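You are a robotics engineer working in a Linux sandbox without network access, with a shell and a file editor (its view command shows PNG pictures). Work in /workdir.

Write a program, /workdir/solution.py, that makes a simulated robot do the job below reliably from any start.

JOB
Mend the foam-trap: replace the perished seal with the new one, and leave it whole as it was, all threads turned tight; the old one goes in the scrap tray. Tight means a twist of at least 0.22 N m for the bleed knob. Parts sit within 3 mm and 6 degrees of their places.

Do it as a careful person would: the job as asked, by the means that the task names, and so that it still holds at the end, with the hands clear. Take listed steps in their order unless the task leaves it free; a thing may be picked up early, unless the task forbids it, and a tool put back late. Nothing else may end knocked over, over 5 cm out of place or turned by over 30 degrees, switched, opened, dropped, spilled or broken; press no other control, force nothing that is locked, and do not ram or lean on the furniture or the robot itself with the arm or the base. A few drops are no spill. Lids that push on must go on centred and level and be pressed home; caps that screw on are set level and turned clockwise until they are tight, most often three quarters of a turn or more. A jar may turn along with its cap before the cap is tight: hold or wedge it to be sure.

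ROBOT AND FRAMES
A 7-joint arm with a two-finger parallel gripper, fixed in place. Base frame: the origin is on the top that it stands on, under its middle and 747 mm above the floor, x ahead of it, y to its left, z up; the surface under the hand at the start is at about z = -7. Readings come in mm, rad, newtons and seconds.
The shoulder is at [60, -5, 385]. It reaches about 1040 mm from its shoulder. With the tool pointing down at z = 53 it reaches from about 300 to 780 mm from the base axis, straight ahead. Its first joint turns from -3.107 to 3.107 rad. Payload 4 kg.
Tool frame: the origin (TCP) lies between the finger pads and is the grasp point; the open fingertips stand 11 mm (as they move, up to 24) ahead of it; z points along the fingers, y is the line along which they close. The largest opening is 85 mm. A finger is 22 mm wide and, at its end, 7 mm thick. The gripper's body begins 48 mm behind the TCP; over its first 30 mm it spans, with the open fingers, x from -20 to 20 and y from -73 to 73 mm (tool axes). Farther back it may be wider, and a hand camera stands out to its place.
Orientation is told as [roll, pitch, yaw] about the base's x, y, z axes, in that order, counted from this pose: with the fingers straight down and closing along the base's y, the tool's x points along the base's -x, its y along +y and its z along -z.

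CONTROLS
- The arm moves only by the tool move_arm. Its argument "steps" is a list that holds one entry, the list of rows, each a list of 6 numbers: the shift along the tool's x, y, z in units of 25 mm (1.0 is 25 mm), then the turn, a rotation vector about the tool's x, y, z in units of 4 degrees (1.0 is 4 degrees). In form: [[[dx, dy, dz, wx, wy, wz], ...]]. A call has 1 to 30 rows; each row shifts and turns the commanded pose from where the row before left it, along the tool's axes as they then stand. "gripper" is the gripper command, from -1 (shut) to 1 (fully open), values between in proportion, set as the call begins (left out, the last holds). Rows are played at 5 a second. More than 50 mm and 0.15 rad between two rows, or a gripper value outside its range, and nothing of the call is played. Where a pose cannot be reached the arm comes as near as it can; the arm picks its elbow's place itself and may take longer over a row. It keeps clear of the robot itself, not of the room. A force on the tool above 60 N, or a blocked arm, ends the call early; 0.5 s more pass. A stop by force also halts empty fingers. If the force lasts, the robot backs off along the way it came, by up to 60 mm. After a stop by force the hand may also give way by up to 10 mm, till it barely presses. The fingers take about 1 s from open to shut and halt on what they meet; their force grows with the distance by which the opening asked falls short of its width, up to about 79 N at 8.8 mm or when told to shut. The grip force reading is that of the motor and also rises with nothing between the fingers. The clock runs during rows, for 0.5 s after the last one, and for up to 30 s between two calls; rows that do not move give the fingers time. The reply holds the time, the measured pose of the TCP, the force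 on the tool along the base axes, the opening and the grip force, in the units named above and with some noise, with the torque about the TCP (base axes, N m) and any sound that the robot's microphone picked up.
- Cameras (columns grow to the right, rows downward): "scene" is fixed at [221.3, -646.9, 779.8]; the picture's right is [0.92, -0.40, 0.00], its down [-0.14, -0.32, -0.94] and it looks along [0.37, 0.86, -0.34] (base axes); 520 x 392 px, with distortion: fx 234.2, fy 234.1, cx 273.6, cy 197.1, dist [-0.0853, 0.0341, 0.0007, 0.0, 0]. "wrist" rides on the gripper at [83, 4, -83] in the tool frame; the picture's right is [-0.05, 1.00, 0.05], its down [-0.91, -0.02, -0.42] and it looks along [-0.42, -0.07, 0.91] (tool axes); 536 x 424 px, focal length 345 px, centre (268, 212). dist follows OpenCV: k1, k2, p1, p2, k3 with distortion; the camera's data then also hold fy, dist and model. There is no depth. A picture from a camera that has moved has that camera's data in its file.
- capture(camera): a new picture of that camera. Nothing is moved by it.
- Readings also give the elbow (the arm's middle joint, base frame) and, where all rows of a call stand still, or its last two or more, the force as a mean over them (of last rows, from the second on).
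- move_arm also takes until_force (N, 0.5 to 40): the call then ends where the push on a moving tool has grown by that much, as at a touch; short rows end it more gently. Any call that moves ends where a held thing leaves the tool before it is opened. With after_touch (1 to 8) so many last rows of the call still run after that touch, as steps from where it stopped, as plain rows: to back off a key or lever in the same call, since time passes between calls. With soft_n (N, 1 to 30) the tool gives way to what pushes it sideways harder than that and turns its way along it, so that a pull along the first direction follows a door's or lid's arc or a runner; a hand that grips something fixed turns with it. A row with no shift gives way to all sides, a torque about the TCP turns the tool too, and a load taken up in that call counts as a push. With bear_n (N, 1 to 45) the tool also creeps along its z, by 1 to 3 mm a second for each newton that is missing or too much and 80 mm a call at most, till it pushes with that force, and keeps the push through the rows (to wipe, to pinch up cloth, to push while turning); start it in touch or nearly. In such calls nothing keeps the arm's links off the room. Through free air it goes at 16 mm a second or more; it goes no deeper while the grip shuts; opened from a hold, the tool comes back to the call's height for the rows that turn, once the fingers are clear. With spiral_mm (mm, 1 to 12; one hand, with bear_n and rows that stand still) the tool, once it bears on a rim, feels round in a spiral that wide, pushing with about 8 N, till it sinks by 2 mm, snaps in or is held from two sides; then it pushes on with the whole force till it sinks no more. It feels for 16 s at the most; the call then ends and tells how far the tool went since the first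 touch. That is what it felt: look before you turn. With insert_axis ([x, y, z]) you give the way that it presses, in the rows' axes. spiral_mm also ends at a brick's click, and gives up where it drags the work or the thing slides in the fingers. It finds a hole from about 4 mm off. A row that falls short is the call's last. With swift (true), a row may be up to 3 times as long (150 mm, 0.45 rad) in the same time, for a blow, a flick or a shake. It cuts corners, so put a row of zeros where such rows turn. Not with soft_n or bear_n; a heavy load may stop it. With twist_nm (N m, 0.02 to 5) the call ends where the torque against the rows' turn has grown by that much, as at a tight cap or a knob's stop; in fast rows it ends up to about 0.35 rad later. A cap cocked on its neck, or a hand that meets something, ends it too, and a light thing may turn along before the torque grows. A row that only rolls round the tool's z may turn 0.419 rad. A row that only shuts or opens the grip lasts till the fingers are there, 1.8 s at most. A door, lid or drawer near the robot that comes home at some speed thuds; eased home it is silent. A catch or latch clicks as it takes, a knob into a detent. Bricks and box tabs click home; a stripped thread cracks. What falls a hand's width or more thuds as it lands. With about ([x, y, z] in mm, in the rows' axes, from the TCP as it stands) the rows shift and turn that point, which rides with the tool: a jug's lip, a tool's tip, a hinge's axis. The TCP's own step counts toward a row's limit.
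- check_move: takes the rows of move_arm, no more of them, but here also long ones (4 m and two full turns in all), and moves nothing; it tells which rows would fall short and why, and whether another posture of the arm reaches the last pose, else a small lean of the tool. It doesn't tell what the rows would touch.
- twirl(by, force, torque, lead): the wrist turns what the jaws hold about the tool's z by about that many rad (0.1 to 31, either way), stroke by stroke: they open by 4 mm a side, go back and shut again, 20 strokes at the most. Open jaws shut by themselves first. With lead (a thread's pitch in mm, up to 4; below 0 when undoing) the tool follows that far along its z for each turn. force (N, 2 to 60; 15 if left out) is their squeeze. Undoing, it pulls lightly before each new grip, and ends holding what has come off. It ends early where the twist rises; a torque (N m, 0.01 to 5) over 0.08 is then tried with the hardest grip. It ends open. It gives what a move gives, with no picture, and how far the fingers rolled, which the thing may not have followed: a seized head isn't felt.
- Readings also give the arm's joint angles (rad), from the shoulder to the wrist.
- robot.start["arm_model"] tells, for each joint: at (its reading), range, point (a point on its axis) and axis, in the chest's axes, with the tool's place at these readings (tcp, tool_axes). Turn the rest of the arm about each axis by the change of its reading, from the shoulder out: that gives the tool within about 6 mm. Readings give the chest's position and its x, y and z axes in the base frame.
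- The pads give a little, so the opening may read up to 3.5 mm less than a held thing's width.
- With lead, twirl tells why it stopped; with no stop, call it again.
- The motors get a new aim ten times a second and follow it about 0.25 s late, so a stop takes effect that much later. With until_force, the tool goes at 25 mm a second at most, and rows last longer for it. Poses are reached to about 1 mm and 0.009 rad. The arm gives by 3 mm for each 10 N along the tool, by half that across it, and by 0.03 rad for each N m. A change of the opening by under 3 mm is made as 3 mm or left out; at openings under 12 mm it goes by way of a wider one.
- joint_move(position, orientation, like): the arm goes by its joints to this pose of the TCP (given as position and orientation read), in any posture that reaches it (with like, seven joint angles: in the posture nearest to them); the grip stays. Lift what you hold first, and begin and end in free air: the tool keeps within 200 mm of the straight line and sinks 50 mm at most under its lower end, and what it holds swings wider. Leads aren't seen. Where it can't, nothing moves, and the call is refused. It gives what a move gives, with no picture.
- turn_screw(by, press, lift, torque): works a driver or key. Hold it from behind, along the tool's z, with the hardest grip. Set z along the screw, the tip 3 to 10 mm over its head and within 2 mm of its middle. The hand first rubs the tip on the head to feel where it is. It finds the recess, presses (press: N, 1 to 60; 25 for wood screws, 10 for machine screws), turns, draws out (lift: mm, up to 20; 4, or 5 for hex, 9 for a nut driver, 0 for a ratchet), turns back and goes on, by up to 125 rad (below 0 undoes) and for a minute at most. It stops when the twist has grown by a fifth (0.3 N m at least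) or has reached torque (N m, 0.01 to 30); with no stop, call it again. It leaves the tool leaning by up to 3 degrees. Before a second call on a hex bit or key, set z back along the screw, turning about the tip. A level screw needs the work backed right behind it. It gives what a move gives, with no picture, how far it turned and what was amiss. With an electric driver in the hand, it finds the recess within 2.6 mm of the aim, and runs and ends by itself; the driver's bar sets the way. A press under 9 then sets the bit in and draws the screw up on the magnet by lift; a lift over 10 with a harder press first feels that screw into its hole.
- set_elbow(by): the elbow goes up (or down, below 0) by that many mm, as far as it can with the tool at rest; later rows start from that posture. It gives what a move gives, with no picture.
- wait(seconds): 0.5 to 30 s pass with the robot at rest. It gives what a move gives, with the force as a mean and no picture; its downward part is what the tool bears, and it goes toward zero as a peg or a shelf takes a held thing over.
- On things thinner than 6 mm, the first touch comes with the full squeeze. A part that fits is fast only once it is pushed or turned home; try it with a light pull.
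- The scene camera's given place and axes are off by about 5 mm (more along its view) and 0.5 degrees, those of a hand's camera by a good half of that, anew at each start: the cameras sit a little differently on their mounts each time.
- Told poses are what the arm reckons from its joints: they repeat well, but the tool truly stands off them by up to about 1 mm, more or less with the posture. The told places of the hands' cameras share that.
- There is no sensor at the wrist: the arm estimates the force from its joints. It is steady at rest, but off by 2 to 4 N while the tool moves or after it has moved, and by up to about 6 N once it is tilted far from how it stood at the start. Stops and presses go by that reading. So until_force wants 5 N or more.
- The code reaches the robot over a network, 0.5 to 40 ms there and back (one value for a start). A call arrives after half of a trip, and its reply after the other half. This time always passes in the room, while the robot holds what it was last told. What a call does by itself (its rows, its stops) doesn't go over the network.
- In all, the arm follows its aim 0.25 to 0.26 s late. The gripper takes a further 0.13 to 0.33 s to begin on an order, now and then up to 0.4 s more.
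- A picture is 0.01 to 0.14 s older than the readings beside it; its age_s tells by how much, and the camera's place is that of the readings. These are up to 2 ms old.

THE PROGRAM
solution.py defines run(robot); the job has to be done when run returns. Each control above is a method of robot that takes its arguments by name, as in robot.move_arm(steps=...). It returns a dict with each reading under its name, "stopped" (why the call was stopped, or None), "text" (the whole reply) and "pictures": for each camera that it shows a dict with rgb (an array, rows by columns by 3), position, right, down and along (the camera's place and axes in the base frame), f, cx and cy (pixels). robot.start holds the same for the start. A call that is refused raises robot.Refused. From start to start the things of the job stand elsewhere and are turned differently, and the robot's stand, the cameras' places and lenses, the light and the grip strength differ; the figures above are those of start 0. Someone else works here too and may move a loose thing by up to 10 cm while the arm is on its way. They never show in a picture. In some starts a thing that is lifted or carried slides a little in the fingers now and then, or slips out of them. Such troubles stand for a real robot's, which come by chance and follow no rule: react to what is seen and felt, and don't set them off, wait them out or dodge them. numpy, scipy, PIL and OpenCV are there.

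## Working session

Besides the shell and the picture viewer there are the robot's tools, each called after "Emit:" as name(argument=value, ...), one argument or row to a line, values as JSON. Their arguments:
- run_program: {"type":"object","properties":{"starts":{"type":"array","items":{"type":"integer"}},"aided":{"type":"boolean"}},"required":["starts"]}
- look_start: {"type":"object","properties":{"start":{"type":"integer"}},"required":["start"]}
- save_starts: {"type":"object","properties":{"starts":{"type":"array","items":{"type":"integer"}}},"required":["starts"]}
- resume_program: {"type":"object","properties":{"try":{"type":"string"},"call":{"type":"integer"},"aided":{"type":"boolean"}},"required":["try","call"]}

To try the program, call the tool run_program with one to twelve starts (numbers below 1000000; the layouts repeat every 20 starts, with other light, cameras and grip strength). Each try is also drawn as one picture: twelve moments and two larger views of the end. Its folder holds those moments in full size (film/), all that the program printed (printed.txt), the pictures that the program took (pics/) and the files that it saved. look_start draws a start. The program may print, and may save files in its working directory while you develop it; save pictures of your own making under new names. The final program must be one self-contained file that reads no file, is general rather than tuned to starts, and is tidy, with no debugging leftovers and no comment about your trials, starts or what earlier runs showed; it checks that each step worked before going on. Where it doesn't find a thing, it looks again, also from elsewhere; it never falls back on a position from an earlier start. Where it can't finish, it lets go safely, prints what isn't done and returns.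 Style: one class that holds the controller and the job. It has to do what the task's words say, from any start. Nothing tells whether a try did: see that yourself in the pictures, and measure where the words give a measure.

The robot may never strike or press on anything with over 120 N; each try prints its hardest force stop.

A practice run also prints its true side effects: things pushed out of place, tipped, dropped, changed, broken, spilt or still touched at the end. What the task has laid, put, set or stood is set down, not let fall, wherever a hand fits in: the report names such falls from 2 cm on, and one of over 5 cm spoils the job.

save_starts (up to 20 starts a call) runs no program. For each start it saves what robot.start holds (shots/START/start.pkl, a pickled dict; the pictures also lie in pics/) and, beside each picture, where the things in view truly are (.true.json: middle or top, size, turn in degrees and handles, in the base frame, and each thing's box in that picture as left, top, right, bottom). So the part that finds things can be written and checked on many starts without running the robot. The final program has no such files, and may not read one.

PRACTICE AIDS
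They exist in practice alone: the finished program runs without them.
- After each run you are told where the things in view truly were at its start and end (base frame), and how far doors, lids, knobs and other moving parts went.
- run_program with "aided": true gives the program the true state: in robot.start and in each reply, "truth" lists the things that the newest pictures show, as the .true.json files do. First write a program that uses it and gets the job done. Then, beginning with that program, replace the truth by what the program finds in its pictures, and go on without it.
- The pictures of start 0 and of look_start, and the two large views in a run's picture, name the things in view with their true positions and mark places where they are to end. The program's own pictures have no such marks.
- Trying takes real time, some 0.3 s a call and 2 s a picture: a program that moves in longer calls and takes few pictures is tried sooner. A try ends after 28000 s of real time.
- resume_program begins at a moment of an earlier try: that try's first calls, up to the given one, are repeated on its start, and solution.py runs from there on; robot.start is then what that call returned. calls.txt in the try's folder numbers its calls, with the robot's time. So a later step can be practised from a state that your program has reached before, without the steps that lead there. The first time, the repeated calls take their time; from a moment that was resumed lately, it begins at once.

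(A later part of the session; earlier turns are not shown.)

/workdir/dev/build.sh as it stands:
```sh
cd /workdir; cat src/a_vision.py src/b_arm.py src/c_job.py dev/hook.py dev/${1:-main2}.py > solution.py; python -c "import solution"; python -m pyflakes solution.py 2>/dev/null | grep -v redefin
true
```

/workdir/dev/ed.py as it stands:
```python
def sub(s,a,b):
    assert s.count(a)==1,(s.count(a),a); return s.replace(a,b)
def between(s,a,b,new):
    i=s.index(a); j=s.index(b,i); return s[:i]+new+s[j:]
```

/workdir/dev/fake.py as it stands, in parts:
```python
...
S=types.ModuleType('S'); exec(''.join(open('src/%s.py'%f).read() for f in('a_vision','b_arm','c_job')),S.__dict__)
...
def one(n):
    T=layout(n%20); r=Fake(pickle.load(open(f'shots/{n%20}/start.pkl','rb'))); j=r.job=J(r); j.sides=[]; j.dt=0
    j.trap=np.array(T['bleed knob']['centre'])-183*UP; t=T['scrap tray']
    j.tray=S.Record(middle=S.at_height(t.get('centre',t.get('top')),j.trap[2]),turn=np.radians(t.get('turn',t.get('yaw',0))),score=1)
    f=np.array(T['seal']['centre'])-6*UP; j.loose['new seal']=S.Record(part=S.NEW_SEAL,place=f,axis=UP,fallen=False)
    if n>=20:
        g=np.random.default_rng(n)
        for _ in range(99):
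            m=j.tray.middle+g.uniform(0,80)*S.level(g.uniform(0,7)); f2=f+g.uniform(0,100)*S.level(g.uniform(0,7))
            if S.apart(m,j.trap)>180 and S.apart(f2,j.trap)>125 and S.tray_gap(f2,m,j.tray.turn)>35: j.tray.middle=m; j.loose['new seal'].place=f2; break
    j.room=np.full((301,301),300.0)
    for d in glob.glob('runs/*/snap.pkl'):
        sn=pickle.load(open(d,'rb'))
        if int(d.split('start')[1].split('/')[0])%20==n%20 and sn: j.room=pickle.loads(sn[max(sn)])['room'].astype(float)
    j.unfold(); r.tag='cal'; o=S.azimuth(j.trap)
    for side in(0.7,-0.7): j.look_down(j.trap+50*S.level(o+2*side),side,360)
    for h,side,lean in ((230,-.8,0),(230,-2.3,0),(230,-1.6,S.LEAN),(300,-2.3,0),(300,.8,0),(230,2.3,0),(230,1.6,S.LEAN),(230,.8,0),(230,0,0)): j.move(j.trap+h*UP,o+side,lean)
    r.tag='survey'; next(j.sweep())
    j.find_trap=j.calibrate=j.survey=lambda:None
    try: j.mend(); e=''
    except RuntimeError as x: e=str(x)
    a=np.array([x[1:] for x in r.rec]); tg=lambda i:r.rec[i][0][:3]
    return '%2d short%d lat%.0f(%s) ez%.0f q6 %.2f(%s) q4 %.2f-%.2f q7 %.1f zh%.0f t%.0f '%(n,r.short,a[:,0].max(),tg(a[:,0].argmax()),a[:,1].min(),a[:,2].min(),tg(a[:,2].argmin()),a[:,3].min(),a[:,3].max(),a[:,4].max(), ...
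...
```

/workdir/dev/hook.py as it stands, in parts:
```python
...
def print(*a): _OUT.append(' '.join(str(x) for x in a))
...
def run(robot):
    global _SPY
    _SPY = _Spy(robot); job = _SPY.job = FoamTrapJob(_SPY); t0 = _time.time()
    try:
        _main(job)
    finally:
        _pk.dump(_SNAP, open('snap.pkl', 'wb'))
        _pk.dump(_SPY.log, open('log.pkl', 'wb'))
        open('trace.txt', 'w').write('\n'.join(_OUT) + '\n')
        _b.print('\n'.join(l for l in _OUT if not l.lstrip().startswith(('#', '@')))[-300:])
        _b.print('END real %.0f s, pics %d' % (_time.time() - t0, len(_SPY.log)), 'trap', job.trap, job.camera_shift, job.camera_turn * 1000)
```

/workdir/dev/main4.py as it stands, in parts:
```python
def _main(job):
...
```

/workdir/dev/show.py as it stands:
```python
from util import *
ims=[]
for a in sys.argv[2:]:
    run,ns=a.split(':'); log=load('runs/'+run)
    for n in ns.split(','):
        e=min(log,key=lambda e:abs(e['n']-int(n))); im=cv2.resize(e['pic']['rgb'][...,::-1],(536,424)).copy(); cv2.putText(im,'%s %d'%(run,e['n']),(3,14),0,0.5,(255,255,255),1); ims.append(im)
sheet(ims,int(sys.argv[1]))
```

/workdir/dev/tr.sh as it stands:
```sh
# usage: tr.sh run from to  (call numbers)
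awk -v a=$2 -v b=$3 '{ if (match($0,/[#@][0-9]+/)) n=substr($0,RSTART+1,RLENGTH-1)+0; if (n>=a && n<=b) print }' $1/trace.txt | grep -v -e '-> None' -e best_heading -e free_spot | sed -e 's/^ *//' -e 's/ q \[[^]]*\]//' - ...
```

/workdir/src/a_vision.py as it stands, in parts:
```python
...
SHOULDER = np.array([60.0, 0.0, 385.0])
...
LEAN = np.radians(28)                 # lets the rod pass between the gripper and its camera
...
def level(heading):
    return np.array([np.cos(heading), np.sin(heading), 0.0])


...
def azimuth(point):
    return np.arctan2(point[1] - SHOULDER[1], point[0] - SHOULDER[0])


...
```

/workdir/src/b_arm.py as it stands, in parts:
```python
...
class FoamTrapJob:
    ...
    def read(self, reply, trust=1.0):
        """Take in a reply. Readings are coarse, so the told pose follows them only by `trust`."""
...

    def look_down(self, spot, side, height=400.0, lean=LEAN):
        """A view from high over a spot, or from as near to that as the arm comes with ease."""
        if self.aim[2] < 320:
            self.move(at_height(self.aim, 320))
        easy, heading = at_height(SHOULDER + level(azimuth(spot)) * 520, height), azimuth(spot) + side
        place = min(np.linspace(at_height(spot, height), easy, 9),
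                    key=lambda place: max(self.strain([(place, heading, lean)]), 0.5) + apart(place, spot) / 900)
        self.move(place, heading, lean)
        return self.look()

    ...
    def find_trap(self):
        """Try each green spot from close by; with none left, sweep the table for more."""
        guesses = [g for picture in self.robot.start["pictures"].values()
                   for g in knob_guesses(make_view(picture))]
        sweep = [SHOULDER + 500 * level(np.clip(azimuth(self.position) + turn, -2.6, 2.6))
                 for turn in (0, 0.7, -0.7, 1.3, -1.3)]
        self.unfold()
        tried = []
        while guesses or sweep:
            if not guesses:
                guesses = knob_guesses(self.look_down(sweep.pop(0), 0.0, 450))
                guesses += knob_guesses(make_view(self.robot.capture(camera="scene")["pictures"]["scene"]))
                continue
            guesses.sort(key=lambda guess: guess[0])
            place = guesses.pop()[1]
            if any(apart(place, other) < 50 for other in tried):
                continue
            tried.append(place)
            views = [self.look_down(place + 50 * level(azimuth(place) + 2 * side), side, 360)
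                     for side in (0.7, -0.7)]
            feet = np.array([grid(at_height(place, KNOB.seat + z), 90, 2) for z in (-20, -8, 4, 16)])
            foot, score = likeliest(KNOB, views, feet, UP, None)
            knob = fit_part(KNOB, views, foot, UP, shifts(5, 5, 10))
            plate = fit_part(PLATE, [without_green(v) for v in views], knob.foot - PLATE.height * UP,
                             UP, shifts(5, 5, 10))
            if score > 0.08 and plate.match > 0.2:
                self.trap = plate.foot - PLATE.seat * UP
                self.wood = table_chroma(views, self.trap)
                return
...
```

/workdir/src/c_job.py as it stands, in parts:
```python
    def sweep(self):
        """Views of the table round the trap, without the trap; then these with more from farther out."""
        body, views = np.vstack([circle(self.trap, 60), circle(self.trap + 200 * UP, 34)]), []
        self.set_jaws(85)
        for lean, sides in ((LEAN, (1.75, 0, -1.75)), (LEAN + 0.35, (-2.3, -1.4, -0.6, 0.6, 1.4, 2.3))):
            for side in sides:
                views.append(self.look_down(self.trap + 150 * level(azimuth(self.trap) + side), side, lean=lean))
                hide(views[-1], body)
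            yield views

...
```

Emit:
run_program(
  starts=[0,1,2,3,5,6,7,8],
  aided=true,
)

```text
start 0: the program crashed; ended at 271 s after 47 calls; force stops 0; side effects: fob knob is still touched; picture: runs/020_start0/film.png
truly, at the start (base frame, mm): seal middle [587.0, 12.0, -1.0], turned 163.0 degrees; float middle [415.0, 131.0, 84.0], turned 4.0 degrees; sight tube middle [415.0, 131.0, 98.0], turned 4.0 degrees; top plate middle [415.0, 131.0, 156.0], turned 4.0 degrees; bleed knob middle [415.0, 131.0, 176.0], turned 4.0 degrees; scrap tray top [594.0, 191.0, -3.0], turned 63.0 degrees
truly, at the end (base frame, mm): seal middle [587.0, 12.0, -1.0], turned 163.0 degrees; float middle [415.0, 131.0, 84.0], turned 4.0 degrees; sight tube middle [415.0, 131.0, 98.0], turned 4.0 degrees; top plate middle [415.0, 131.0, 156.0], turned 4.0 degrees; bleed knob middle [415.0, 131.0, 189.0], turned 123.0 degrees; perished seal middle [415.0, 131.0, 57.0], turned 4.0 degrees; scrap tray top [594.0, 191.0, -3.0], turned 63.0 degrees; scrap tray middle [594.0, 191.0, 5.0], turned 63.0 degrees; leaflet middle [140.0, 322.0, 125.0], turned 7.0 degrees

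END real 272 s, pics 16 trap [414.92 131.45  -7.52] [-1.87  0.56 -0.44] [-0.49 -0.65  0.56]
Traceback (most recent call last):
  File "solution.py", line 1269, in run
    _main(job)
    ~~~~~^^^^^
  File "solution.py", line 1295, in _main
    job.transfer(part, put); print('OK', part.name, _SPY.n)
    ~~~~~~~~~~~~^^^^^^^^^^^
  File "solution.py", line 1253, in g
    try: r = f(*a, **k)
             ~^^^^^^^^^
  File "solution.py", line 1145, in transfer
    (self.take_off if part in self.stack else self.pick_up)(part)
    ~~~~~~~~~~~~~~~~~~~~~~~~~~~~~~~~~~~~~~~~~~~~~~~~~~~~~~~^^^^^^
  File "solution.py", line 1253, in g
    try: r = f(*a, **k)
             ~^^^^^^^^^
  File "solution.py", line 996, in take_off
    self.unscrew(grip)
    ~~~~~~~~~~~~^^^^^^
  File "solution.py", line 1255, in g
    if name in ('survey', 'transfer', 'pick_up', 'take_off', 'unscrew'): _SNAP[_SPY.n] = _pk.dumps({k: (v.astype(np.uint8 if v.max() < 256 else np.uint16) if k == 'room' else v) for k, v in vars(a[0]).items() if k != 'robot'})
                                                                                         ~~~~~~~~~^^^^^^^^^^^^^^^^^^^^^^^^^^^^^^^^^^^^^^^^^^^^^^^^^^^^^^^^^^^^^^^^^^^^^^^^^^^^^^^^^^^^^^^^^^^^^^^^^^^^^^^^^^^^^^^^^^^^^^^^^^^^^^^^
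AttributeError: Can't get local object '_main.<locals>.dropping'

start 1: the program crashed; ended at 245 s after 47 calls; force stops 0; side effects: fob knob is still touched; picture: runs/020_start1/film.png
truly, at the start (base frame, mm): seal middle [390.0, 554.0, 2.0], turned -82.0 degrees; float middle [297.0, 369.0, 87.0], turned 39.0 degrees; sight tube middle [297.0, 369.0, 101.0], turned 39.0 degrees; top plate middle [297.0, 369.0, 159.0], turned 39.0 degrees; bleed knob middle [297.0, 369.0, 180.0], turned 90.0 degrees; scrap tray top [535.0, 475.0, 0.0], turned 9.0 degrees; leaflet middle [2.0, 399.0, 129.0], turned 40.0 degrees
truly, at the end (base frame, mm): seal middle [390.0, 554.0, 2.0], turned -82.0 degrees; float middle [297.0, 369.0, 87.0], turned 39.0 degrees; sight tube middle [297.0, 369.0, 101.0], turned 39.0 degrees; top plate middle [297.0, 369.0, 159.0], turned 39.0 degrees; bleed knob middle [297.0, 369.0, 192.0], turned -180.0 degrees; perished seal middle [297.0, 369.0, 60.0], turned 39.0 degrees; scrap tray top [535.0, 475.0, 0.0], turned 9.0 degrees; leaflet middle [2.0, 399.0, 129.0], turned 40.0 degrees; scrap tray middle [535.0, 475.0, 8.0], turned 9.0 degrees

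END real 221 s, pics 16 trap [296.72 368.45  -4.05] [ 0.43 -3.83 -2.88] [-3.69  5.93  3.61]
Traceback (most recent call last):
  File "solution.py", line 1269, in run
    _main(job)
    ~~~~~^^^^^
  File "solution.py", line 1295, in _main
    job.transfer(part, put); print('OK', part.name, _SPY.n)
    ~~~~~~~~~~~~^^^^^^^^^^^
  File "solution.py", line 1253, in g
    try: r = f(*a, **k)
             ~^^^^^^^^^
  File "solution.py", line 1145, in transfer
    (self.take_off if part in self.stack else self.pick_up)(part)
    ~~~~~~~~~~~~~~~~~~~~~~~~~~~~~~~~~~~~~~~~~~~~~~~~~~~~~~~^^^^^^
  File "solution.py", line 1253, in g
    try: r = f(*a, **k)
             ~^^^^^^^^^
  File "solution.py", line 996, in take_off
    self.unscrew(grip)
    ~~~~~~~~~~~~^^^^^^
  File "solution.py", line 1255, in g
    if name in ('survey', 'transfer', 'pick_up', 'take_off', 'unscrew'): _SNAP[_SPY.n] = _pk.dumps({k: (v.astype(np.uint8 if v.max() < 256 else np.uint16) if k == 'room' else v) for k, v in vars(a[0]).items() if k != 'robot'})
                                                                                         ~~~~~~~~~^^^^^^^^^^^^^^^^^^^^^^^^^^^^^^^^^^^^^^^^^^^^^^^^^^^^^^^^^^^^^^^^^^^^^^^^^^^^^^^^^^^^^^^^^^^^^^^^^^^^^^^^^^^^^^^^^^^^^^^^^^^^^^^^
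AttributeError: Can't get local object '_main.<locals>.dropping'

start 2: the program crashed; ended at 280 s after 47 calls; force stops 0; side effects: fob knob is still touched; picture: runs/020_start2/film.png
truly, at the start (base frame, mm): seal middle [495.0, 177.0, -4.0], turned 170.0 degrees; float middle [398.0, 291.0, 81.0], turned 11.0 degrees; sight tube middle [398.0, 291.0, 95.0], turned 11.0 degrees; top plate middle [398.0, 291.0, 153.0], turned 11.0 degrees; bleed knob middle [398.0, 291.0, 173.0], turned 11.0 degrees; scrap tray top [637.0, 436.0, -6.0], turned 24.0 degrees
truly, at the end (base frame, mm): seal middle [495.0, 177.0, -4.0], turned 170.0 degrees; float middle [398.0, 291.0, 81.0], turned 11.0 degrees; sight tube middle [398.0, 291.0, 95.0], turned 11.0 degrees; top plate middle [398.0, 291.0, 153.0], turned 11.0 degrees; bleed knob middle [398.0, 290.0, 187.0], turned 100.0 degrees; perished seal middle [398.0, 291.0, 54.0], turned 11.0 degrees; scrap tray top [637.0, 436.0, -6.0], turned 24.0 degrees; scrap tray middle [637.0, 436.0, 3.0], turned 24.0 degrees

END real 265 s, pics 16 trap [398.4  290.04 -10.06] [ 4.5   1.24 -4.2 ] [ 0.23 -1.    0.67]
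Traceback (most recent call last):
  File "solution.py", line 1269, in run
    _main(job)
    ~~~~~^^^^^
  File "solution.py", line 1295, in _main
    job.transfer(part, put); print('OK', part.name, _SPY.n)
    ~~~~~~~~~~~~^^^^^^^^^^^
  File "solution.py", line 1253, in g
    try: r = f(*a, **k)
             ~^^^^^^^^^
  File "solution.py", line 1145, in transfer
    (self.take_off if part in self.stack else self.pick_up)(part)
    ~~~~~~~~~~~~~~~~~~~~~~~~~~~~~~~~~~~~~~~~~~~~~~~~~~~~~~~^^^^^^
  File "solution.py", line 1253, in g
    try: r = f(*a, **k)
             ~^^^^^^^^^
  File "solution.py", line 996, in take_off
    self.unscrew(grip)
    ~~~~~~~~~~~~^^^^^^
  File "solution.py", line 1255, in g
    if name in ('survey', 'transfer', 'pick_up', 'take_off', 'unscrew'): _SNAP[_SPY.n] = _pk.dumps({k: (v.astype(np.uint8 if v.max() < 256 else np.uint16) if k == 'room' else v) for k, v in vars(a[0]).items() if k != 'robot'})
                                                                                         ~~~~~~~~~^^^^^^^^^^^^^^^^^^^^^^^^^^^^^^^^^^^^^^^^^^^^^^^^^^^^^^^^^^^^^^^^^^^^^^^^^^^^^^^^^^^^^^^^^^^^^^^^^^^^^^^^^^^^^^^^^^^^^^^^^^^^^^^^
AttributeError: Can't get local object '_main.<locals>.dropping'

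start 3: the program crashed; ended at 229 s after 47 calls; force stops 0; side effects: fob knob is still touched; picture: runs/020_start3/film.png
truly, at the start (base frame, mm): seal middle [546.0, 102.0, 3.0], turned -111.0 degrees; float middle [440.0, 267.0, 88.0], turned 12.0 degrees; sight tube middle [440.0, 267.0, 102.0], turned 12.0 degrees; top plate middle [440.0, 267.0, 160.0], turned 12.0 degrees; bleed knob middle [440.0, 267.0, 182.0], turned -144.0 degrees; perished seal middle [440.0, 267.0, 61.0], turned 12.0 degrees; scrap tray top [689.0, 307.0, 1.0], turned 171.0 degrees
truly, at the end (base frame, mm): seal middle [546.0, 102.0, 3.0], turned -111.0 degrees; float middle [440.0, 267.0, 88.0], turned 12.0 degrees; sight tube middle [440.0, 267.0, 102.0], turned 12.0 degrees; top plate middle [440.0, 267.0, 160.0], turned 12.0 degrees; bleed knob middle [440.0, 267.0, 193.0], turned 128.0 degrees; perished seal middle [440.0, 267.0, 61.0], turned 12.0 degrees; scrap tray top [689.0, 307.0, 1.0], turned 171.0 degrees; scrap tray middle [689.0, 307.0, 10.0], turned 171.0 degrees; leaflet middle [121.0, 485.0, 130.0], turned 7.0 degrees

END real 202 s, pics 16 trap [440.41 266.05  -3.28] [-2.24  3.33 -3.48] [-1.88 -0.01 -1.43]
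Traceback (most recent call last):
  File "solution.py", line 1269, in run
    _main(job)
    ~~~~~^^^^^
  File "solution.py", line 1295, in _main
    job.transfer(part, put); print('OK', part.name, _SPY.n)
    ~~~~~~~~~~~~^^^^^^^^^^^
  File "solution.py", line 1253, in g
    try: r = f(*a, **k)
             ~^^^^^^^^^
  File "solution.py", line 1145, in transfer
    (self.take_off if part in self.stack else self.pick_up)(part)
    ~~~~~~~~~~~~~~~~~~~~~~~~~~~~~~~~~~~~~~~~~~~~~~~~~~~~~~~^^^^^^
  File "solution.py", line 1253, in g
    try: r = f(*a, **k)
             ~^^^^^^^^^
  File "solution.py", line 996, in take_off
    self.unscrew(grip)
    ~~~~~~~~~~~~^^^^^^
  File "solution.py", line 1255, in g
    if name in ('survey', 'transfer', 'pick_up', 'take_off', 'unscrew'): _SNAP[_SPY.n] = _pk.dumps({k: (v.astype(np.uint8 if v.max() < 256 else np.uint16) if k == 'room' else v) for k, v in vars(a[0]).items() if k != 'robot'})
                                                                                         ~~~~~~~~~^^^^^^^^^^^^^^^^^^^^^^^^^^^^^^^^^^^^^^^^^^^^^^^^^^^^^^^^^^^^^^^^^^^^^^^^^^^^^^^^^^^^^^^^^^^^^^^^^^^^^^^^^^^^^^^^^^^^^^^^^^^^^^^^
AttributeError: Can't get local object '_main.<locals>.dropping'

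start 5: the program crashed; ended at 237 s after 47 calls; force stops 0; side effects: fob knob is still touched; picture: runs/020_start5/film.png
truly, at the start (base frame, mm): seal middle [501.0, 141.0, -4.0], turned -147.0 degrees; float middle [331.0, 197.0, 81.0], turned -6.0 degrees; sight tube middle [331.0, 197.0, 95.0], turned -6.0 degrees; top plate middle [331.0, 197.0, 153.0], turned -6.0 degrees; bleed knob middle [331.0, 197.0, 175.0], turned 67.0 degrees; perished seal middle [331.0, 197.0, 54.0], turned -6.0 degrees; scrap tray top [622.0, 243.0, -6.0], turned 18.0 degrees; leaflet middle [168.0, 443.0, 123.0], turned -7.0 degrees
truly, at the end (base frame, mm): seal middle [501.0, 141.0, -4.0], turned -147.0 degrees; float middle [331.0, 197.0, 81.0], turned -6.0 degrees; sight tube middle [331.0, 197.0, 95.0], turned -7.0 degrees; top plate middle [331.0, 197.0, 153.0], turned -7.0 degrees; bleed knob middle [331.0, 197.0, 187.0], turned -113.0 degrees; perished seal middle [331.0, 197.0, 54.0], turned -6.0 degrees; scrap tray top [622.0, 243.0, -6.0], turned 18.0 degrees; leaflet middle [168.0, 443.0, 123.0], turned -7.0 degrees; scrap tray middle [622.0, 243.0, 3.0], turned 18.0 degrees

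END real 231 s, pics 16 trap [330.91 196.65  -9.77] [-0.2   0.64 -0.25] [-0.36  2.37  0.46]
Traceback (most recent call last):
  File "solution.py", line 1269, in run
    _main(job)
    ~~~~~^^^^^
  File "solution.py", line 1295, in _main
    job.transfer(part, put); print('OK', part.name, _SPY.n)
    ~~~~~~~~~~~~^^^^^^^^^^^
  File "solution.py", line 1253, in g
    try: r = f(*a, **k)
             ~^^^^^^^^^
  File "solution.py", line 1145, in transfer
    (self.take_off if part in self.stack else self.pick_up)(part)
    ~~~~~~~~~~~~~~~~~~~~~~~~~~~~~~~~~~~~~~~~~~~~~~~~~~~~~~~^^^^^^
  File "solution.py", line 1253, in g
    try: r = f(*a, **k)
             ~^^^^^^^^^
  File "solution.py", line 996, in take_off
    self.unscrew(grip)
    ~~~~~~~~~~~~^^^^^^
  File "solution.py", line 1255, in g
    if name in ('survey', 'transfer', 'pick_up', 'take_off', 'unscrew'): _SNAP[_SPY.n] = _pk.dumps({k: (v.astype(np.uint8 if v.max() < 256 else np.uint16) if k == 'room' else v) for k, v in vars(a[0]).items() if k != 'robot'})
                                                                                         ~~~~~~~~~^^^^^^^^^^^^^^^^^^^^^^^^^^^^^^^^^^^^^^^^^^^^^^^^^^^^^^^^^^^^^^^^^^^^^^^^^^^^^^^^^^^^^^^^^^^^^^^^^^^^^^^^^^^^^^^^^^^^^^^^^^^^^^^^
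AttributeError: Can't get local object '_main.<locals>.dropping'

start 6: the program crashed; ended at 33 s after 20 calls; force stops 0; side effects: none; picture: runs/020_start6/film.png
truly, at the start (base frame, mm): seal middle [265.0, -503.0, 6.0], turned -172.0 degrees; float middle [194.0, -307.0, 91.0], turned -89.0 degrees; sight tube middle [194.0, -307.0, 105.0], turned -89.0 degrees; top plate middle [194.0, -307.0, 163.0], turned -89.0 degrees; bleed knob middle [194.0, -307.0, 184.0], turned 38.0 degrees; perished seal middle [194.0, -307.0, 64.0], turned -89.0 degrees; scrap tray top [151.0, -544.0, 4.0], turned 81.0 degrees; scrap tray middle [151.0, -544.0, 12.0], turned 81.0 degrees
truly, at the end (base frame, mm): seal middle [265.0, -503.0, 6.0], turned -172.0 degrees; float middle [194.0, -307.0, 91.0], turned -89.0 degrees; sight tube middle [194.0, -307.0, 105.0], turned -89.0 degrees; top plate middle [194.0, -307.0, 163.0], turned -89.0 degrees; bleed knob middle [194.0, -307.0, 184.0], turned 38.0 degrees; perished seal middle [194.0, -307.0, 64.0], turned -89.0 degrees

END real 26 s, pics 12 trap None [0. 0. 0.] [0. 0. 0.]
Traceback (most recent call last):
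  File "solution.py", line 1269, in run
    _main(job)
    ~~~~~^^^^^
  File "solution.py", line 1278, in _main
    job.find_trap(); job.calibrate(); job.survey()
    ~~~~~~~~~~~~~^^
  File "solution.py", line 1253, in g
    try: r = f(*a, **k)
             ~^^^^^^^^^
  File "solution.py", line 683, in find_trap
    raise RuntimeError("the foam-trap was not found")
RuntimeError: the foam-trap was not found

start 7: the program crashed; ended at 258 s after 47 calls; force stops 0; side effects: fob knob is still touched; picture: runs/020_start7/film.png
truly, at the start (base frame, mm): seal middle [535.0, 301.0, -1.0], turned 42.0 degrees; float middle [399.0, 179.0, 84.0], turned 9.0 degrees; sight tube middle [399.0, 179.0, 98.0], turned 9.0 degrees; top plate middle [399.0, 179.0, 156.0], turned 9.0 degrees; bleed knob middle [399.0, 179.0, 176.0], turned 9.0 degrees; perished seal middle [399.0, 179.0, 57.0], turned 9.0 degrees; scrap tray top [642.0, 260.0, -3.0], turned -71.0 degrees
truly, at the end (base frame, mm): seal middle [535.0, 301.0, -1.0], turned 42.0 degrees; float middle [399.0, 179.0, 84.0], turned 9.0 degrees; sight tube middle [399.0, 179.0, 98.0], turned 9.0 degrees; top plate middle [399.0, 179.0, 156.0], turned 9.0 degrees; bleed knob middle [399.0, 179.0, 188.0], turned 35.0 degrees; perished seal middle [399.0, 179.0, 57.0], turned 9.0 degrees; scrap tray top [642.0, 260.0, -3.0], turned -71.0 degrees; scrap tray middle [642.0, 260.0, 5.0], turned -71.0 degrees

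END real 259 s, pics 16 trap [399.88 179.8   -6.75] [-1.56 -0.94  1.99] [-4.36  4.17  0.08]
Traceback (most recent call last):
  File "solution.py", line 1269, in run
    _main(job)
    ~~~~~^^^^^
  File "solution.py", line 1295, in _main
    job.transfer(part, put); print('OK', part.name, _SPY.n)
    ~~~~~~~~~~~~^^^^^^^^^^^
  File "solution.py", line 1253, in g
    try: r = f(*a, **k)
             ~^^^^^^^^^
  File "solution.py", line 1145, in transfer
    (self.take_off if part in self.stack else self.pick_up)(part)
    ~~~~~~~~~~~~~~~~~~~~~~~~~~~~~~~~~~~~~~~~~~~~~~~~~~~~~~~^^^^^^
  File "solution.py", line 1253, in g
    try: r = f(*a, **k)
             ~^^^^^^^^^
  File "solution.py", line 996, in take_off
    self.unscrew(grip)
    ~~~~~~~~~~~~^^^^^^
  File "solution.py", line 1255, in g
    if name in ('survey', 'transfer', 'pick_up', 'take_off', 'unscrew'): _SNAP[_SPY.n] = _pk.dumps({k: (v.astype(np.uint8 if v.max() < 256 else np.uint16) if k == 'room' else v) for k, v in vars(a[0]).items() if k != 'robot'})
                                                                                         ~~~~~~~~~^^^^^^^^^^^^^^^^^^^^^^^^^^^^^^^^^^^^^^^^^^^^^^^^^^^^^^^^^^^^^^^^^^^^^^^^^^^^^^^^^^^^^^^^^^^^^^^^^^^^^^^^^^^^^^^^^^^^^^^^^^^^^^^^
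AttributeError: Can't get local object '_main.<locals>.dropping'

start 8: the program crashed; ended at 258 s after 47 calls; force stops 0; side effects: fob knob is still touched; picture: runs/020_start8/film.png
truly, at the start (base frame, mm): seal middle [-10.0, -534.0, 4.0], turned 32.0 degrees; float middle [132.0, -331.0, 89.0], turned -94.0 degrees; sight tube middle [132.0, -331.0, 103.0], turned -94.0 degrees; top plate middle [132.0, -331.0, 161.0], turned -94.0 degrees; bleed knob middle [132.0, -331.0, 181.0], turned -94.0 degrees; perished seal middle [132.0, -331.0, 62.0], turned -94.0 degrees; scrap tray top [156.0, -657.0, 2.0], turned -123.0 degrees
truly, at the end (base frame, mm): seal middle [-10.0, -534.0, 4.0], turned 32.0 degrees; float middle [132.0, -331.0, 89.0], turned -94.0 degrees; sight tube middle [132.0, -331.0, 103.0], turned -94.0 degrees; top plate middle [132.0, -331.0, 161.0], turned -94.0 degrees; bleed knob middle [132.0, -331.0, 193.0], turned -65.0 degrees; perished seal middle [132.0, -331.0, 62.0], turned -94.0 degrees; scrap tray top [156.0, -657.0, 2.0], turned -123.0 degrees; scrap tray middle [156.0, -657.0, 11.0], turned -123.0 degrees

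END real 246 s, pics 16 trap [ 132.76 -330.38   -2.36] [ 1.18 -0.3   0.27] [-0.12  1.48 -0.91]
Traceback (most recent call last):
  File "solution.py", line 1269, in run
    _main(job)
    ~~~~~^^^^^
  File "solution.py", line 1295, in _main
    job.transfer(part, put); print('OK', part.name, _SPY.n)
    ~~~~~~~~~~~~^^^^^^^^^^^
  File "solution.py", line 1253, in g
    try: r = f(*a, **k)
             ~^^^^^^^^^
  File "solution.py", line 1145, in transfer
    (self.take_off if part in self.stack else self.pick_up)(part)
    ~~~~~~~~~~~~~~~~~~~~~~~~~~~~~~~~~~~~~~~~~~~~~~~~~~~~~~~^^^^^^
  File "solution.py", line 1253, in g
    try: r = f(*a, **k)
             ~^^^^^^^^^
  File "solution.py", line 996, in take_off
    self.unscrew(grip)
    ~~~~~~~~~~~~^^^^^^
  File "solution.py", line 1255, in g
    if name in ('survey', 'transfer', 'pick_up', 'take_off', 'unscrew'): _SNAP[_SPY.n] = _pk.dumps({k: (v.astype(np.uint8 if v.max() < 256 else np.uint16) if k == 'room' else v) for k, v in vars(a[0]).items() if k != 'robot'})
                                                                                         ~~~~~~~~~^^^^^^^^^^^^^^^^^^^^^^^^^^^^^^^^^^^^^^^^^^^^^^^^^^^^^^^^^^^^^^^^^^^^^^^^^^^^^^^^^^^^^^^^^^^^^^^^^^^^^^^^^^^^^^^^^^^^^^^^^^^^^^^^
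AttributeError: Can't get local object '_main.<locals>.dropping'
```

```bash
cd /workdir && python - <<'E'
import sys; sys.path.insert(0,'dev')
from ed import *
s=open('dev/hook.py').read()
s=sub(s,"if k != 'robot'})","if k != 'robot' and not callable(v)})")
s=sub(s,"""        _main(job)
""","""        _main(job)
    except Exception:
        import traceback; print('CRASH', traceback.format_exc())
""")
s=sub(s,", 'trap', job.trap, job.camera_shift, job.camera_turn * 1000)",")")
open('dev/hook.py','w').write(s)
E
sh dev/tr.sh runs/020_start6 0 20 | cut -c1-170; python dev/show.py 3 020_start6:3,5,7
```

```text
#1 joint_move 5.2 [47.7,-454.2,419.7] F [-0.1,0.0,0.2] w 85.1 0.1 
#2 8.7 [297.5,-361.2,360.8] F [0.2,-1.8,0.0] w 85.1 0.1 
#4 12.4 [198.4,-455.8,361.0] F [0.5,-0.1,1.6] w 85.1 0.1 
@5 likeliest (bleed knob,None) -> ([ 110.84 -390.53 152. ],0.00) TRUE [ 194. -307. 173.] tilt 0
@5 fit_part (bleed knob) -> {foot=[ 112.85 -388.5 153.05] match=0.09} TRUE [ 194. -307. 173.] tilt 0
@5 fit_part (top plate) -> {foot=[ 113.55 -388.67 134.22] match=0.01} TRUE [ 194. -307. 154.] tilt 0
#6 14.3 [45.4,-520.1,450.7] F [1.6,0.1,0.6] w 85.1 0.0 
#9 17.5 [378.7,-401.5,450.6] F [0.6,-1.4,0.3] w 85.1 0.1 
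#12 21.7 [-286.3,-389.4,449.4] F [1.3,-2.2,1.1] w 85.1 0.0 
#15 26.9 [554.5,-151.4,451.4] F [0.0,-1.9,0.0] w 85.1 0.2 
#18 33.2 [-384.3,-268.1,450.7] F [-0.2,0.6,1.8] w 85.1 0.0 
```

View /workdir/dev/t.png

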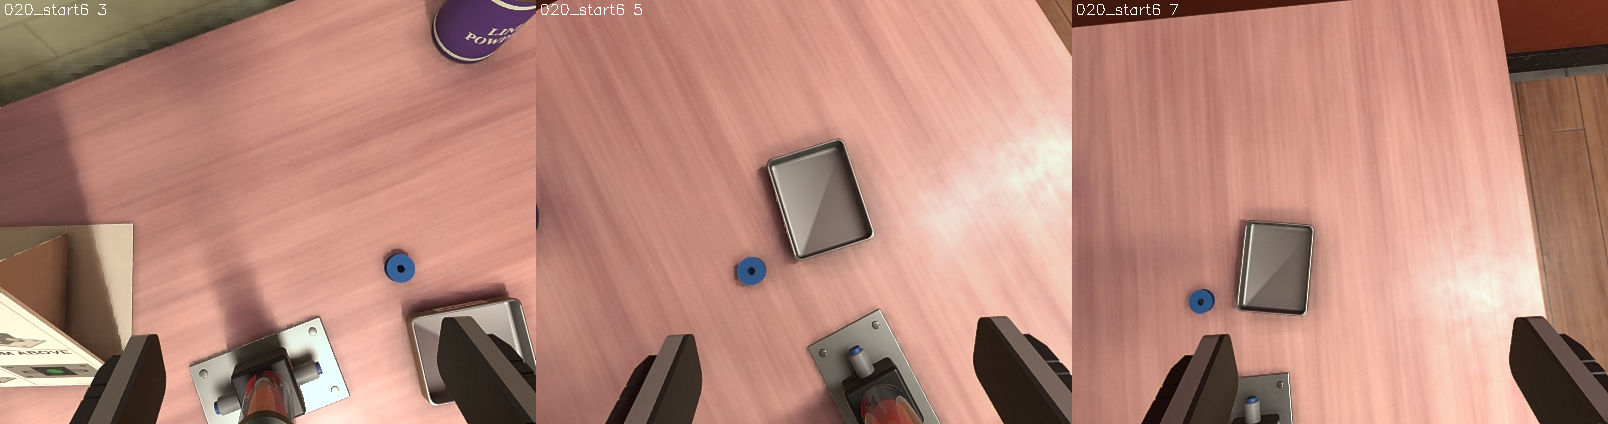

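```bash
cd /workdir && python - <<'E'
import sys; sys.path.insert(0,'dev')
from ed import *
s=open('src/b_arm.py').read()
s=sub(s,"def look_down(self, spot, side, height=400.0, lean=LEAN):","def look_down(self, spot, side, height, lean=0.0):")
s=sub(s,"sweep = [SHOULDER + 500 * level","sweep = [SHOULDER + 530 * level")
s=sub(s,"self.look_down(sweep.pop(0), 0.0, 450)","self.look_down(sweep.pop(0), 0.0, 450, 0.15)")
s=sub(s,"""            views = [self.look_down(place + 50 * level(azimuth(place) + 2 * side), side, 360)
                     for side in (0.7, -0.7)]
""","""            views = [self.look_down(place, side, 340) for side in (1.2, -1.2)]
""")
open('src/b_arm.py','w').write(s)
s=open('src/c_job.py').read()
s=sub(s,"side), side, lean=lean))","side), side, 400, lean))")
open('src/c_job.py','w').write(s)
s=open('dev/fake.py').read()
s=sub(s,"for side in(0.7,-0.7): j.look_down(j.trap+50*S.level(o+2*side),side,360)","for side in(1.2,-1.2): j.look_down(j.trap,side,340)")
open('dev/fake.py','w').write(s)
E
sh dev/build.sh main4
```

```text
(no output)
```

Emit:
run_program(
  starts=[0,1,2,3,5,6,7,8],
  aided=true,
)

```text
start 0: the program ran to its end; ended at 1271 s after 513 calls; force stops 0; side effects: fob tube on the floor; fob seal old was dropped, not set down; picture: runs/021_start0/film.png
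truly, at the start (base frame, mm): seal middle [587.0, 12.0, -1.0], turned 163.0 degrees; float middle [415.0, 131.0, 84.0], turned 4.0 degrees; sight tube middle [415.0, 131.0, 98.0], turned 4.0 degrees; top plate middle [415.0, 131.0, 156.0], turned 4.0 degrees; bleed knob middle [415.0, 131.0, 176.0], turned 4.0 degrees; scrap tray top [594.0, 191.0, -3.0], turned 63.0 degrees
truly, at the end (base frame, mm): seal middle [415.0, 132.0, 57.0], turned -156.0 degrees; float middle [695.0, -50.0, 11.0], turned -101.0 degrees; top plate middle [496.0, 312.0, 2.0], turned 23.0 degrees; bleed knob middle [591.0, 376.0, 9.0], turned -142.0 degrees; perished seal middle [572.0, 215.0, 3.0], turned -164.0 degrees; scrap tray top [570.0, 212.0, -3.0], turned 66.0 degrees; scrap tray middle [570.0, 212.0, 5.0], turned 66.0 degrees; leaflet middle [140.0, 322.0, 125.0], turned 7.0 degrees
 perished seal: the fingers met something on their way to it; trying again.
The perished seal: the fingers met something on their way to it; trying again.
OK perished seal 452
DROP new seal at call 464 foot 139 over table, 99 from trap
The new seal: it left the fingers; trying again.
OK new seal 513
END real 1623 s, pics 108

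start 1: the program ran to its end; ended at 1333 s after 496 calls; force stops 0; side effects: fob seal old was dropped, not set down; picture: runs/021_start1/film.png
truly, at the start (base frame, mm): seal middle [390.0, 554.0, 2.0], turned -82.0 degrees; float middle [297.0, 369.0, 87.0], turned 39.0 degrees; sight tube middle [297.0, 369.0, 101.0], turned 39.0 degrees; top plate middle [297.0, 369.0, 159.0], turned 39.0 degrees; bleed knob middle [297.0, 369.0, 180.0], turned 90.0 degrees; scrap tray top [535.0, 475.0, 0.0], turned 9.0 degrees; leaflet middle [2.0, 399.0, 129.0], turned 40.0 degrees
truly, at the end (base frame, mm): seal middle [296.0, 369.0, 60.0], turned 76.0 degrees; float middle [580.0, 307.0, 14.0], turned 71.0 degrees; sight tube middle [454.0, 421.0, 21.0], turned -167.0 degrees; top plate middle [517.0, 357.0, 5.0], turned 24.0 degrees; bleed knob middle [446.0, 279.0, 7.0], turned 113.0 degrees; perished seal middle [533.0, 477.0, 6.0], turned 158.0 degrees; scrap tray top [538.0, 476.0, 0.0], turned 10.0 degrees; leaflet middle [2.0, 399.0, 129.0], turned 40.0 degrees; scrap tray middle [538.0, 476.0, 8.0], turned 10.0 degrees
378  TRUE [483. 256.  -7.] tilt 90
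DROP perished seal at call 398 foot 131 over table, 138 from trap
The perished seal: it left the fingers; trying again.
OK perished seal 429
DROP new seal at call 462 foot 197 over table, 31 from trap
The new seal: it left the fingers; trying again.
OK new seal 496
END real 2004 s, pics 94

start 2: the program ran to its end; ended at 862 s after 313 calls; force stops 0; side effects: fob seal on the floor; picture: runs/021_start2/film.png
truly, at the start (base frame, mm): seal middle [495.0, 177.0, -4.0], turned 170.0 degrees; float middle [398.0, 291.0, 81.0], turned 11.0 degrees; sight tube middle [398.0, 291.0, 95.0], turned 11.0 degrees; top plate middle [398.0, 291.0, 153.0], turned 11.0 degrees; bleed knob middle [398.0, 291.0, 173.0], turned 11.0 degrees; scrap tray top [637.0, 436.0, -6.0], turned 24.0 degrees
truly, at the end (base frame, mm): float middle [588.0, 260.0, 11.0], turned 13.0 degrees; sight tube middle [623.0, 192.0, 16.0], turned 26.0 degrees; top plate middle [438.0, 461.0, -1.0], turned 1.0 degrees; bleed knob middle [308.0, 441.0, 1.0], turned -17.0 degrees; perished seal middle [637.0, 437.0, 0.0], turned 35.0 degrees; scrap tray top [638.0, 437.0, -6.0], turned 24.0 degrees
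 at call 243 foot 151 over table, 114 from trap
The perished seal: it left the fingers; trying again.
OK perished seal 272
DROP new seal at call 287 foot 173 over table, 60 from trap
The new seal: it left the fingers; trying again.
FAILED the new seal is lost 312  TRUE [ 1336. -1610.  -739.] tilt 90
END real 1102 s, pics 62

start 3: the program ran to its end; ended at 1013 s after 450 calls; force stops 0; side effects: fob seal old was dropped, not set down; picture: runs/021_start3/film.png
truly, at the start (base frame, mm): seal middle [546.0, 102.0, 3.0], turned -111.0 degrees; float middle [440.0, 267.0, 88.0], turned 12.0 degrees; sight tube middle [440.0, 267.0, 102.0], turned 12.0 degrees; top plate middle [440.0, 267.0, 160.0], turned 12.0 degrees; bleed knob middle [440.0, 267.0, 182.0], turned -144.0 degrees; perished seal middle [440.0, 267.0, 61.0], turned 12.0 degrees; scrap tray top [689.0, 307.0, 1.0], turned 171.0 degrees
truly, at the end (base frame, mm): 
330 foot 131 over table, 128 from trap
The perished seal: it left the fingers; trying again.
FAILED the perished seal could not be picked up 390  TRUE [440. 267.  55.] tilt 0
DROP new seal at call 403 foot 113 over table, 114 from trap
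The new seal: it left the fingers; trying again.
OK new seal 450
END real 1415 s, pics 86

start 5: the program ran to its end; ended at 1775 s after 605 calls; force stops 0; side effects: fob knob on the floor; fob seal old was dropped, not set down; picture: runs/021_start5/film.png
truly, at the start (base frame, mm): seal middle [501.0, 141.0, -4.0], turned -147.0 degrees; float middle [331.0, 197.0, 81.0], turned -6.0 degrees; sight tube middle [331.0, 197.0, 95.0], turned -6.0 degrees; top plate middle [331.0, 197.0, 153.0], turned -6.0 degrees; bleed knob middle [331.0, 197.0, 175.0], turned 67.0 degrees; perished seal middle [331.0, 197.0, 54.0], turned -6.0 degrees; scrap tray top [622.0, 243.0, -6.0], turned 18.0 degrees; leaflet middle [168.0, 443.0, 123.0], turned -7.0 degrees
truly, at the end (base frame, mm): 
gain.
The perished seal: the fingers met something on their way to it; trying again.
FAILED the perished seal could not be put in its place 529  TRUE [569. 292.  -6.] tilt 180
DROP new seal at call 565 foot 363 over table, 69 from trap
The new seal: it left the fingers; trying again.
OK new seal 605
END real 2730 s, pics 142

start 6: the program ran to its end; ended at 871 s after 374 calls; force stops 0; side effects: none; picture: runs/021_start6/film.png
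truly, at the start (base frame, mm): seal middle [265.0, -503.0, 6.0], turned -172.0 degrees; float middle [194.0, -307.0, 91.0], turned -89.0 degrees; sight tube middle [194.0, -307.0, 105.0], turned -89.0 degrees; top plate middle [194.0, -307.0, 163.0], turned -89.0 degrees; bleed knob middle [194.0, -307.0, 184.0], turned 38.0 degrees; perished seal middle [194.0, -307.0, 64.0], turned -89.0 degrees; scrap tray top [151.0, -544.0, 4.0], turned 81.0 degrees; scrap tray middle [151.0, -544.0, 12.0], turned 81.0 degrees
truly, at the end (base frame, mm): seal middle [195.0, -307.0, 64.0], turned -95.0 degrees; float middle [23.0, -487.0, 21.0], turned -163.0 degrees; sight tube middle [111.0, -436.0, 25.0], turned -56.0 degrees; top plate middle [444.0, -338.0, 9.0], turned 175.0 degrees; bleed knob middle [344.0, -398.0, 11.0], turned 116.0 degrees; perished seal middle [153.0, -548.0, 10.0], turned -153.0 degrees; scrap tray top [154.0, -549.0, 4.0], turned 80.0 degrees; scrap tray middle [154.0, -549.0, 12.0], turned 80.0 degrees; leaflet middle [406.0, 19.0, 132.0], turned -108.0 degrees
fingers; trying again.
OK float 270
DROP perished seal at call 280 foot 151 over table, 99 from trap
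The perished seal: it left the fingers; trying again.
OK perished seal 310
DROP new seal at call 323 foot 138 over table, 99 from trap
The new seal: it left the fingers; trying again.
OK new seal 374
END real 1126 s, pics 65

start 7: the program ran to its end; ended at 1109 s after 435 calls; force stops 0; side effects: none; picture: runs/021_start7/film.png
truly, at the start (base frame, mm): seal middle [535.0, 301.0, -1.0], turned 42.0 degrees; float middle [399.0, 179.0, 84.0], turned 9.0 degrees; sight tube middle [399.0, 179.0, 98.0], turned 9.0 degrees; top plate middle [399.0, 179.0, 156.0], turned 9.0 degrees; bleed knob middle [399.0, 179.0, 176.0], turned 9.0 degrees; perished seal middle [399.0, 179.0, 57.0], turned 9.0 degrees; scrap tray top [642.0, 260.0, -3.0], turned -71.0 degrees
truly, at the end (base frame, mm): seal middle [399.0, 180.0, 57.0], turned -127.0 degrees; float middle [488.0, -13.0, 14.0], turned 151.0 degrees; sight tube middle [556.0, -60.0, 18.0], turned -177.0 degrees; top plate middle [359.0, 349.0, 2.0], turned 41.0 degrees; bleed knob middle [549.0, 90.0, 4.0], turned 156.0 degrees; perished seal middle [588.0, 202.0, -1.0], turned -22.0 degrees; scrap tray top [636.0, 153.0, -3.0], turned -123.0 degrees; scrap tray middle [636.0, 153.0, 5.0], turned -123.0 degrees
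eal: it left the fingers; trying again.
The perished seal: the fingers missed it; trying again.
FAILED the arm does not reach where it has to 356  TRUE [818. 340.  38.] tilt 0
DROP new seal at call 379 foot 193 over table, 38 from trap
The new seal: it left the fingers; trying again.
OK new seal 435
END real 1525 s, pics 77

start 8: the program ran to its end; ended at 1692 s after 539 calls; force stops 0; side effects: fob seal on the floor; fob seal old was dropped, not set down; picture: runs/021_start8/film.png
truly, at the start (base frame, mm): seal middle [-10.0, -534.0, 4.0], turned 32.0 degrees; float middle [132.0, -331.0, 89.0], turned -94.0 degrees; sight tube middle [132.0, -331.0, 103.0], turned -94.0 degrees; top plate middle [132.0, -331.0, 161.0], turned -94.0 degrees; bleed knob middle [132.0, -331.0, 181.0], turned -94.0 degrees; perished seal middle [132.0, -331.0, 62.0], turned -94.0 degrees; scrap tray top [156.0, -657.0, 2.0], turned -123.0 degrees
truly, at the end (base frame, mm): float middle [214.0, -459.0, 19.0], turned -95.0 degrees; top plate middle [316.0, -543.0, 7.0], turned 81.0 degrees
seal: it left the fingers; trying again.
FAILED the arm does not reach where it has to 500  TRUE [ 150. -565.   10.] tilt 60
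DROP new seal at call 513 foot 125 over table, 123 from trap
The new seal: it left the fingers; trying again.
FAILED the new seal is lost 538  TRUE [-749. 2424. -731.] tilt 90
END real 2252 s, pics 116
```

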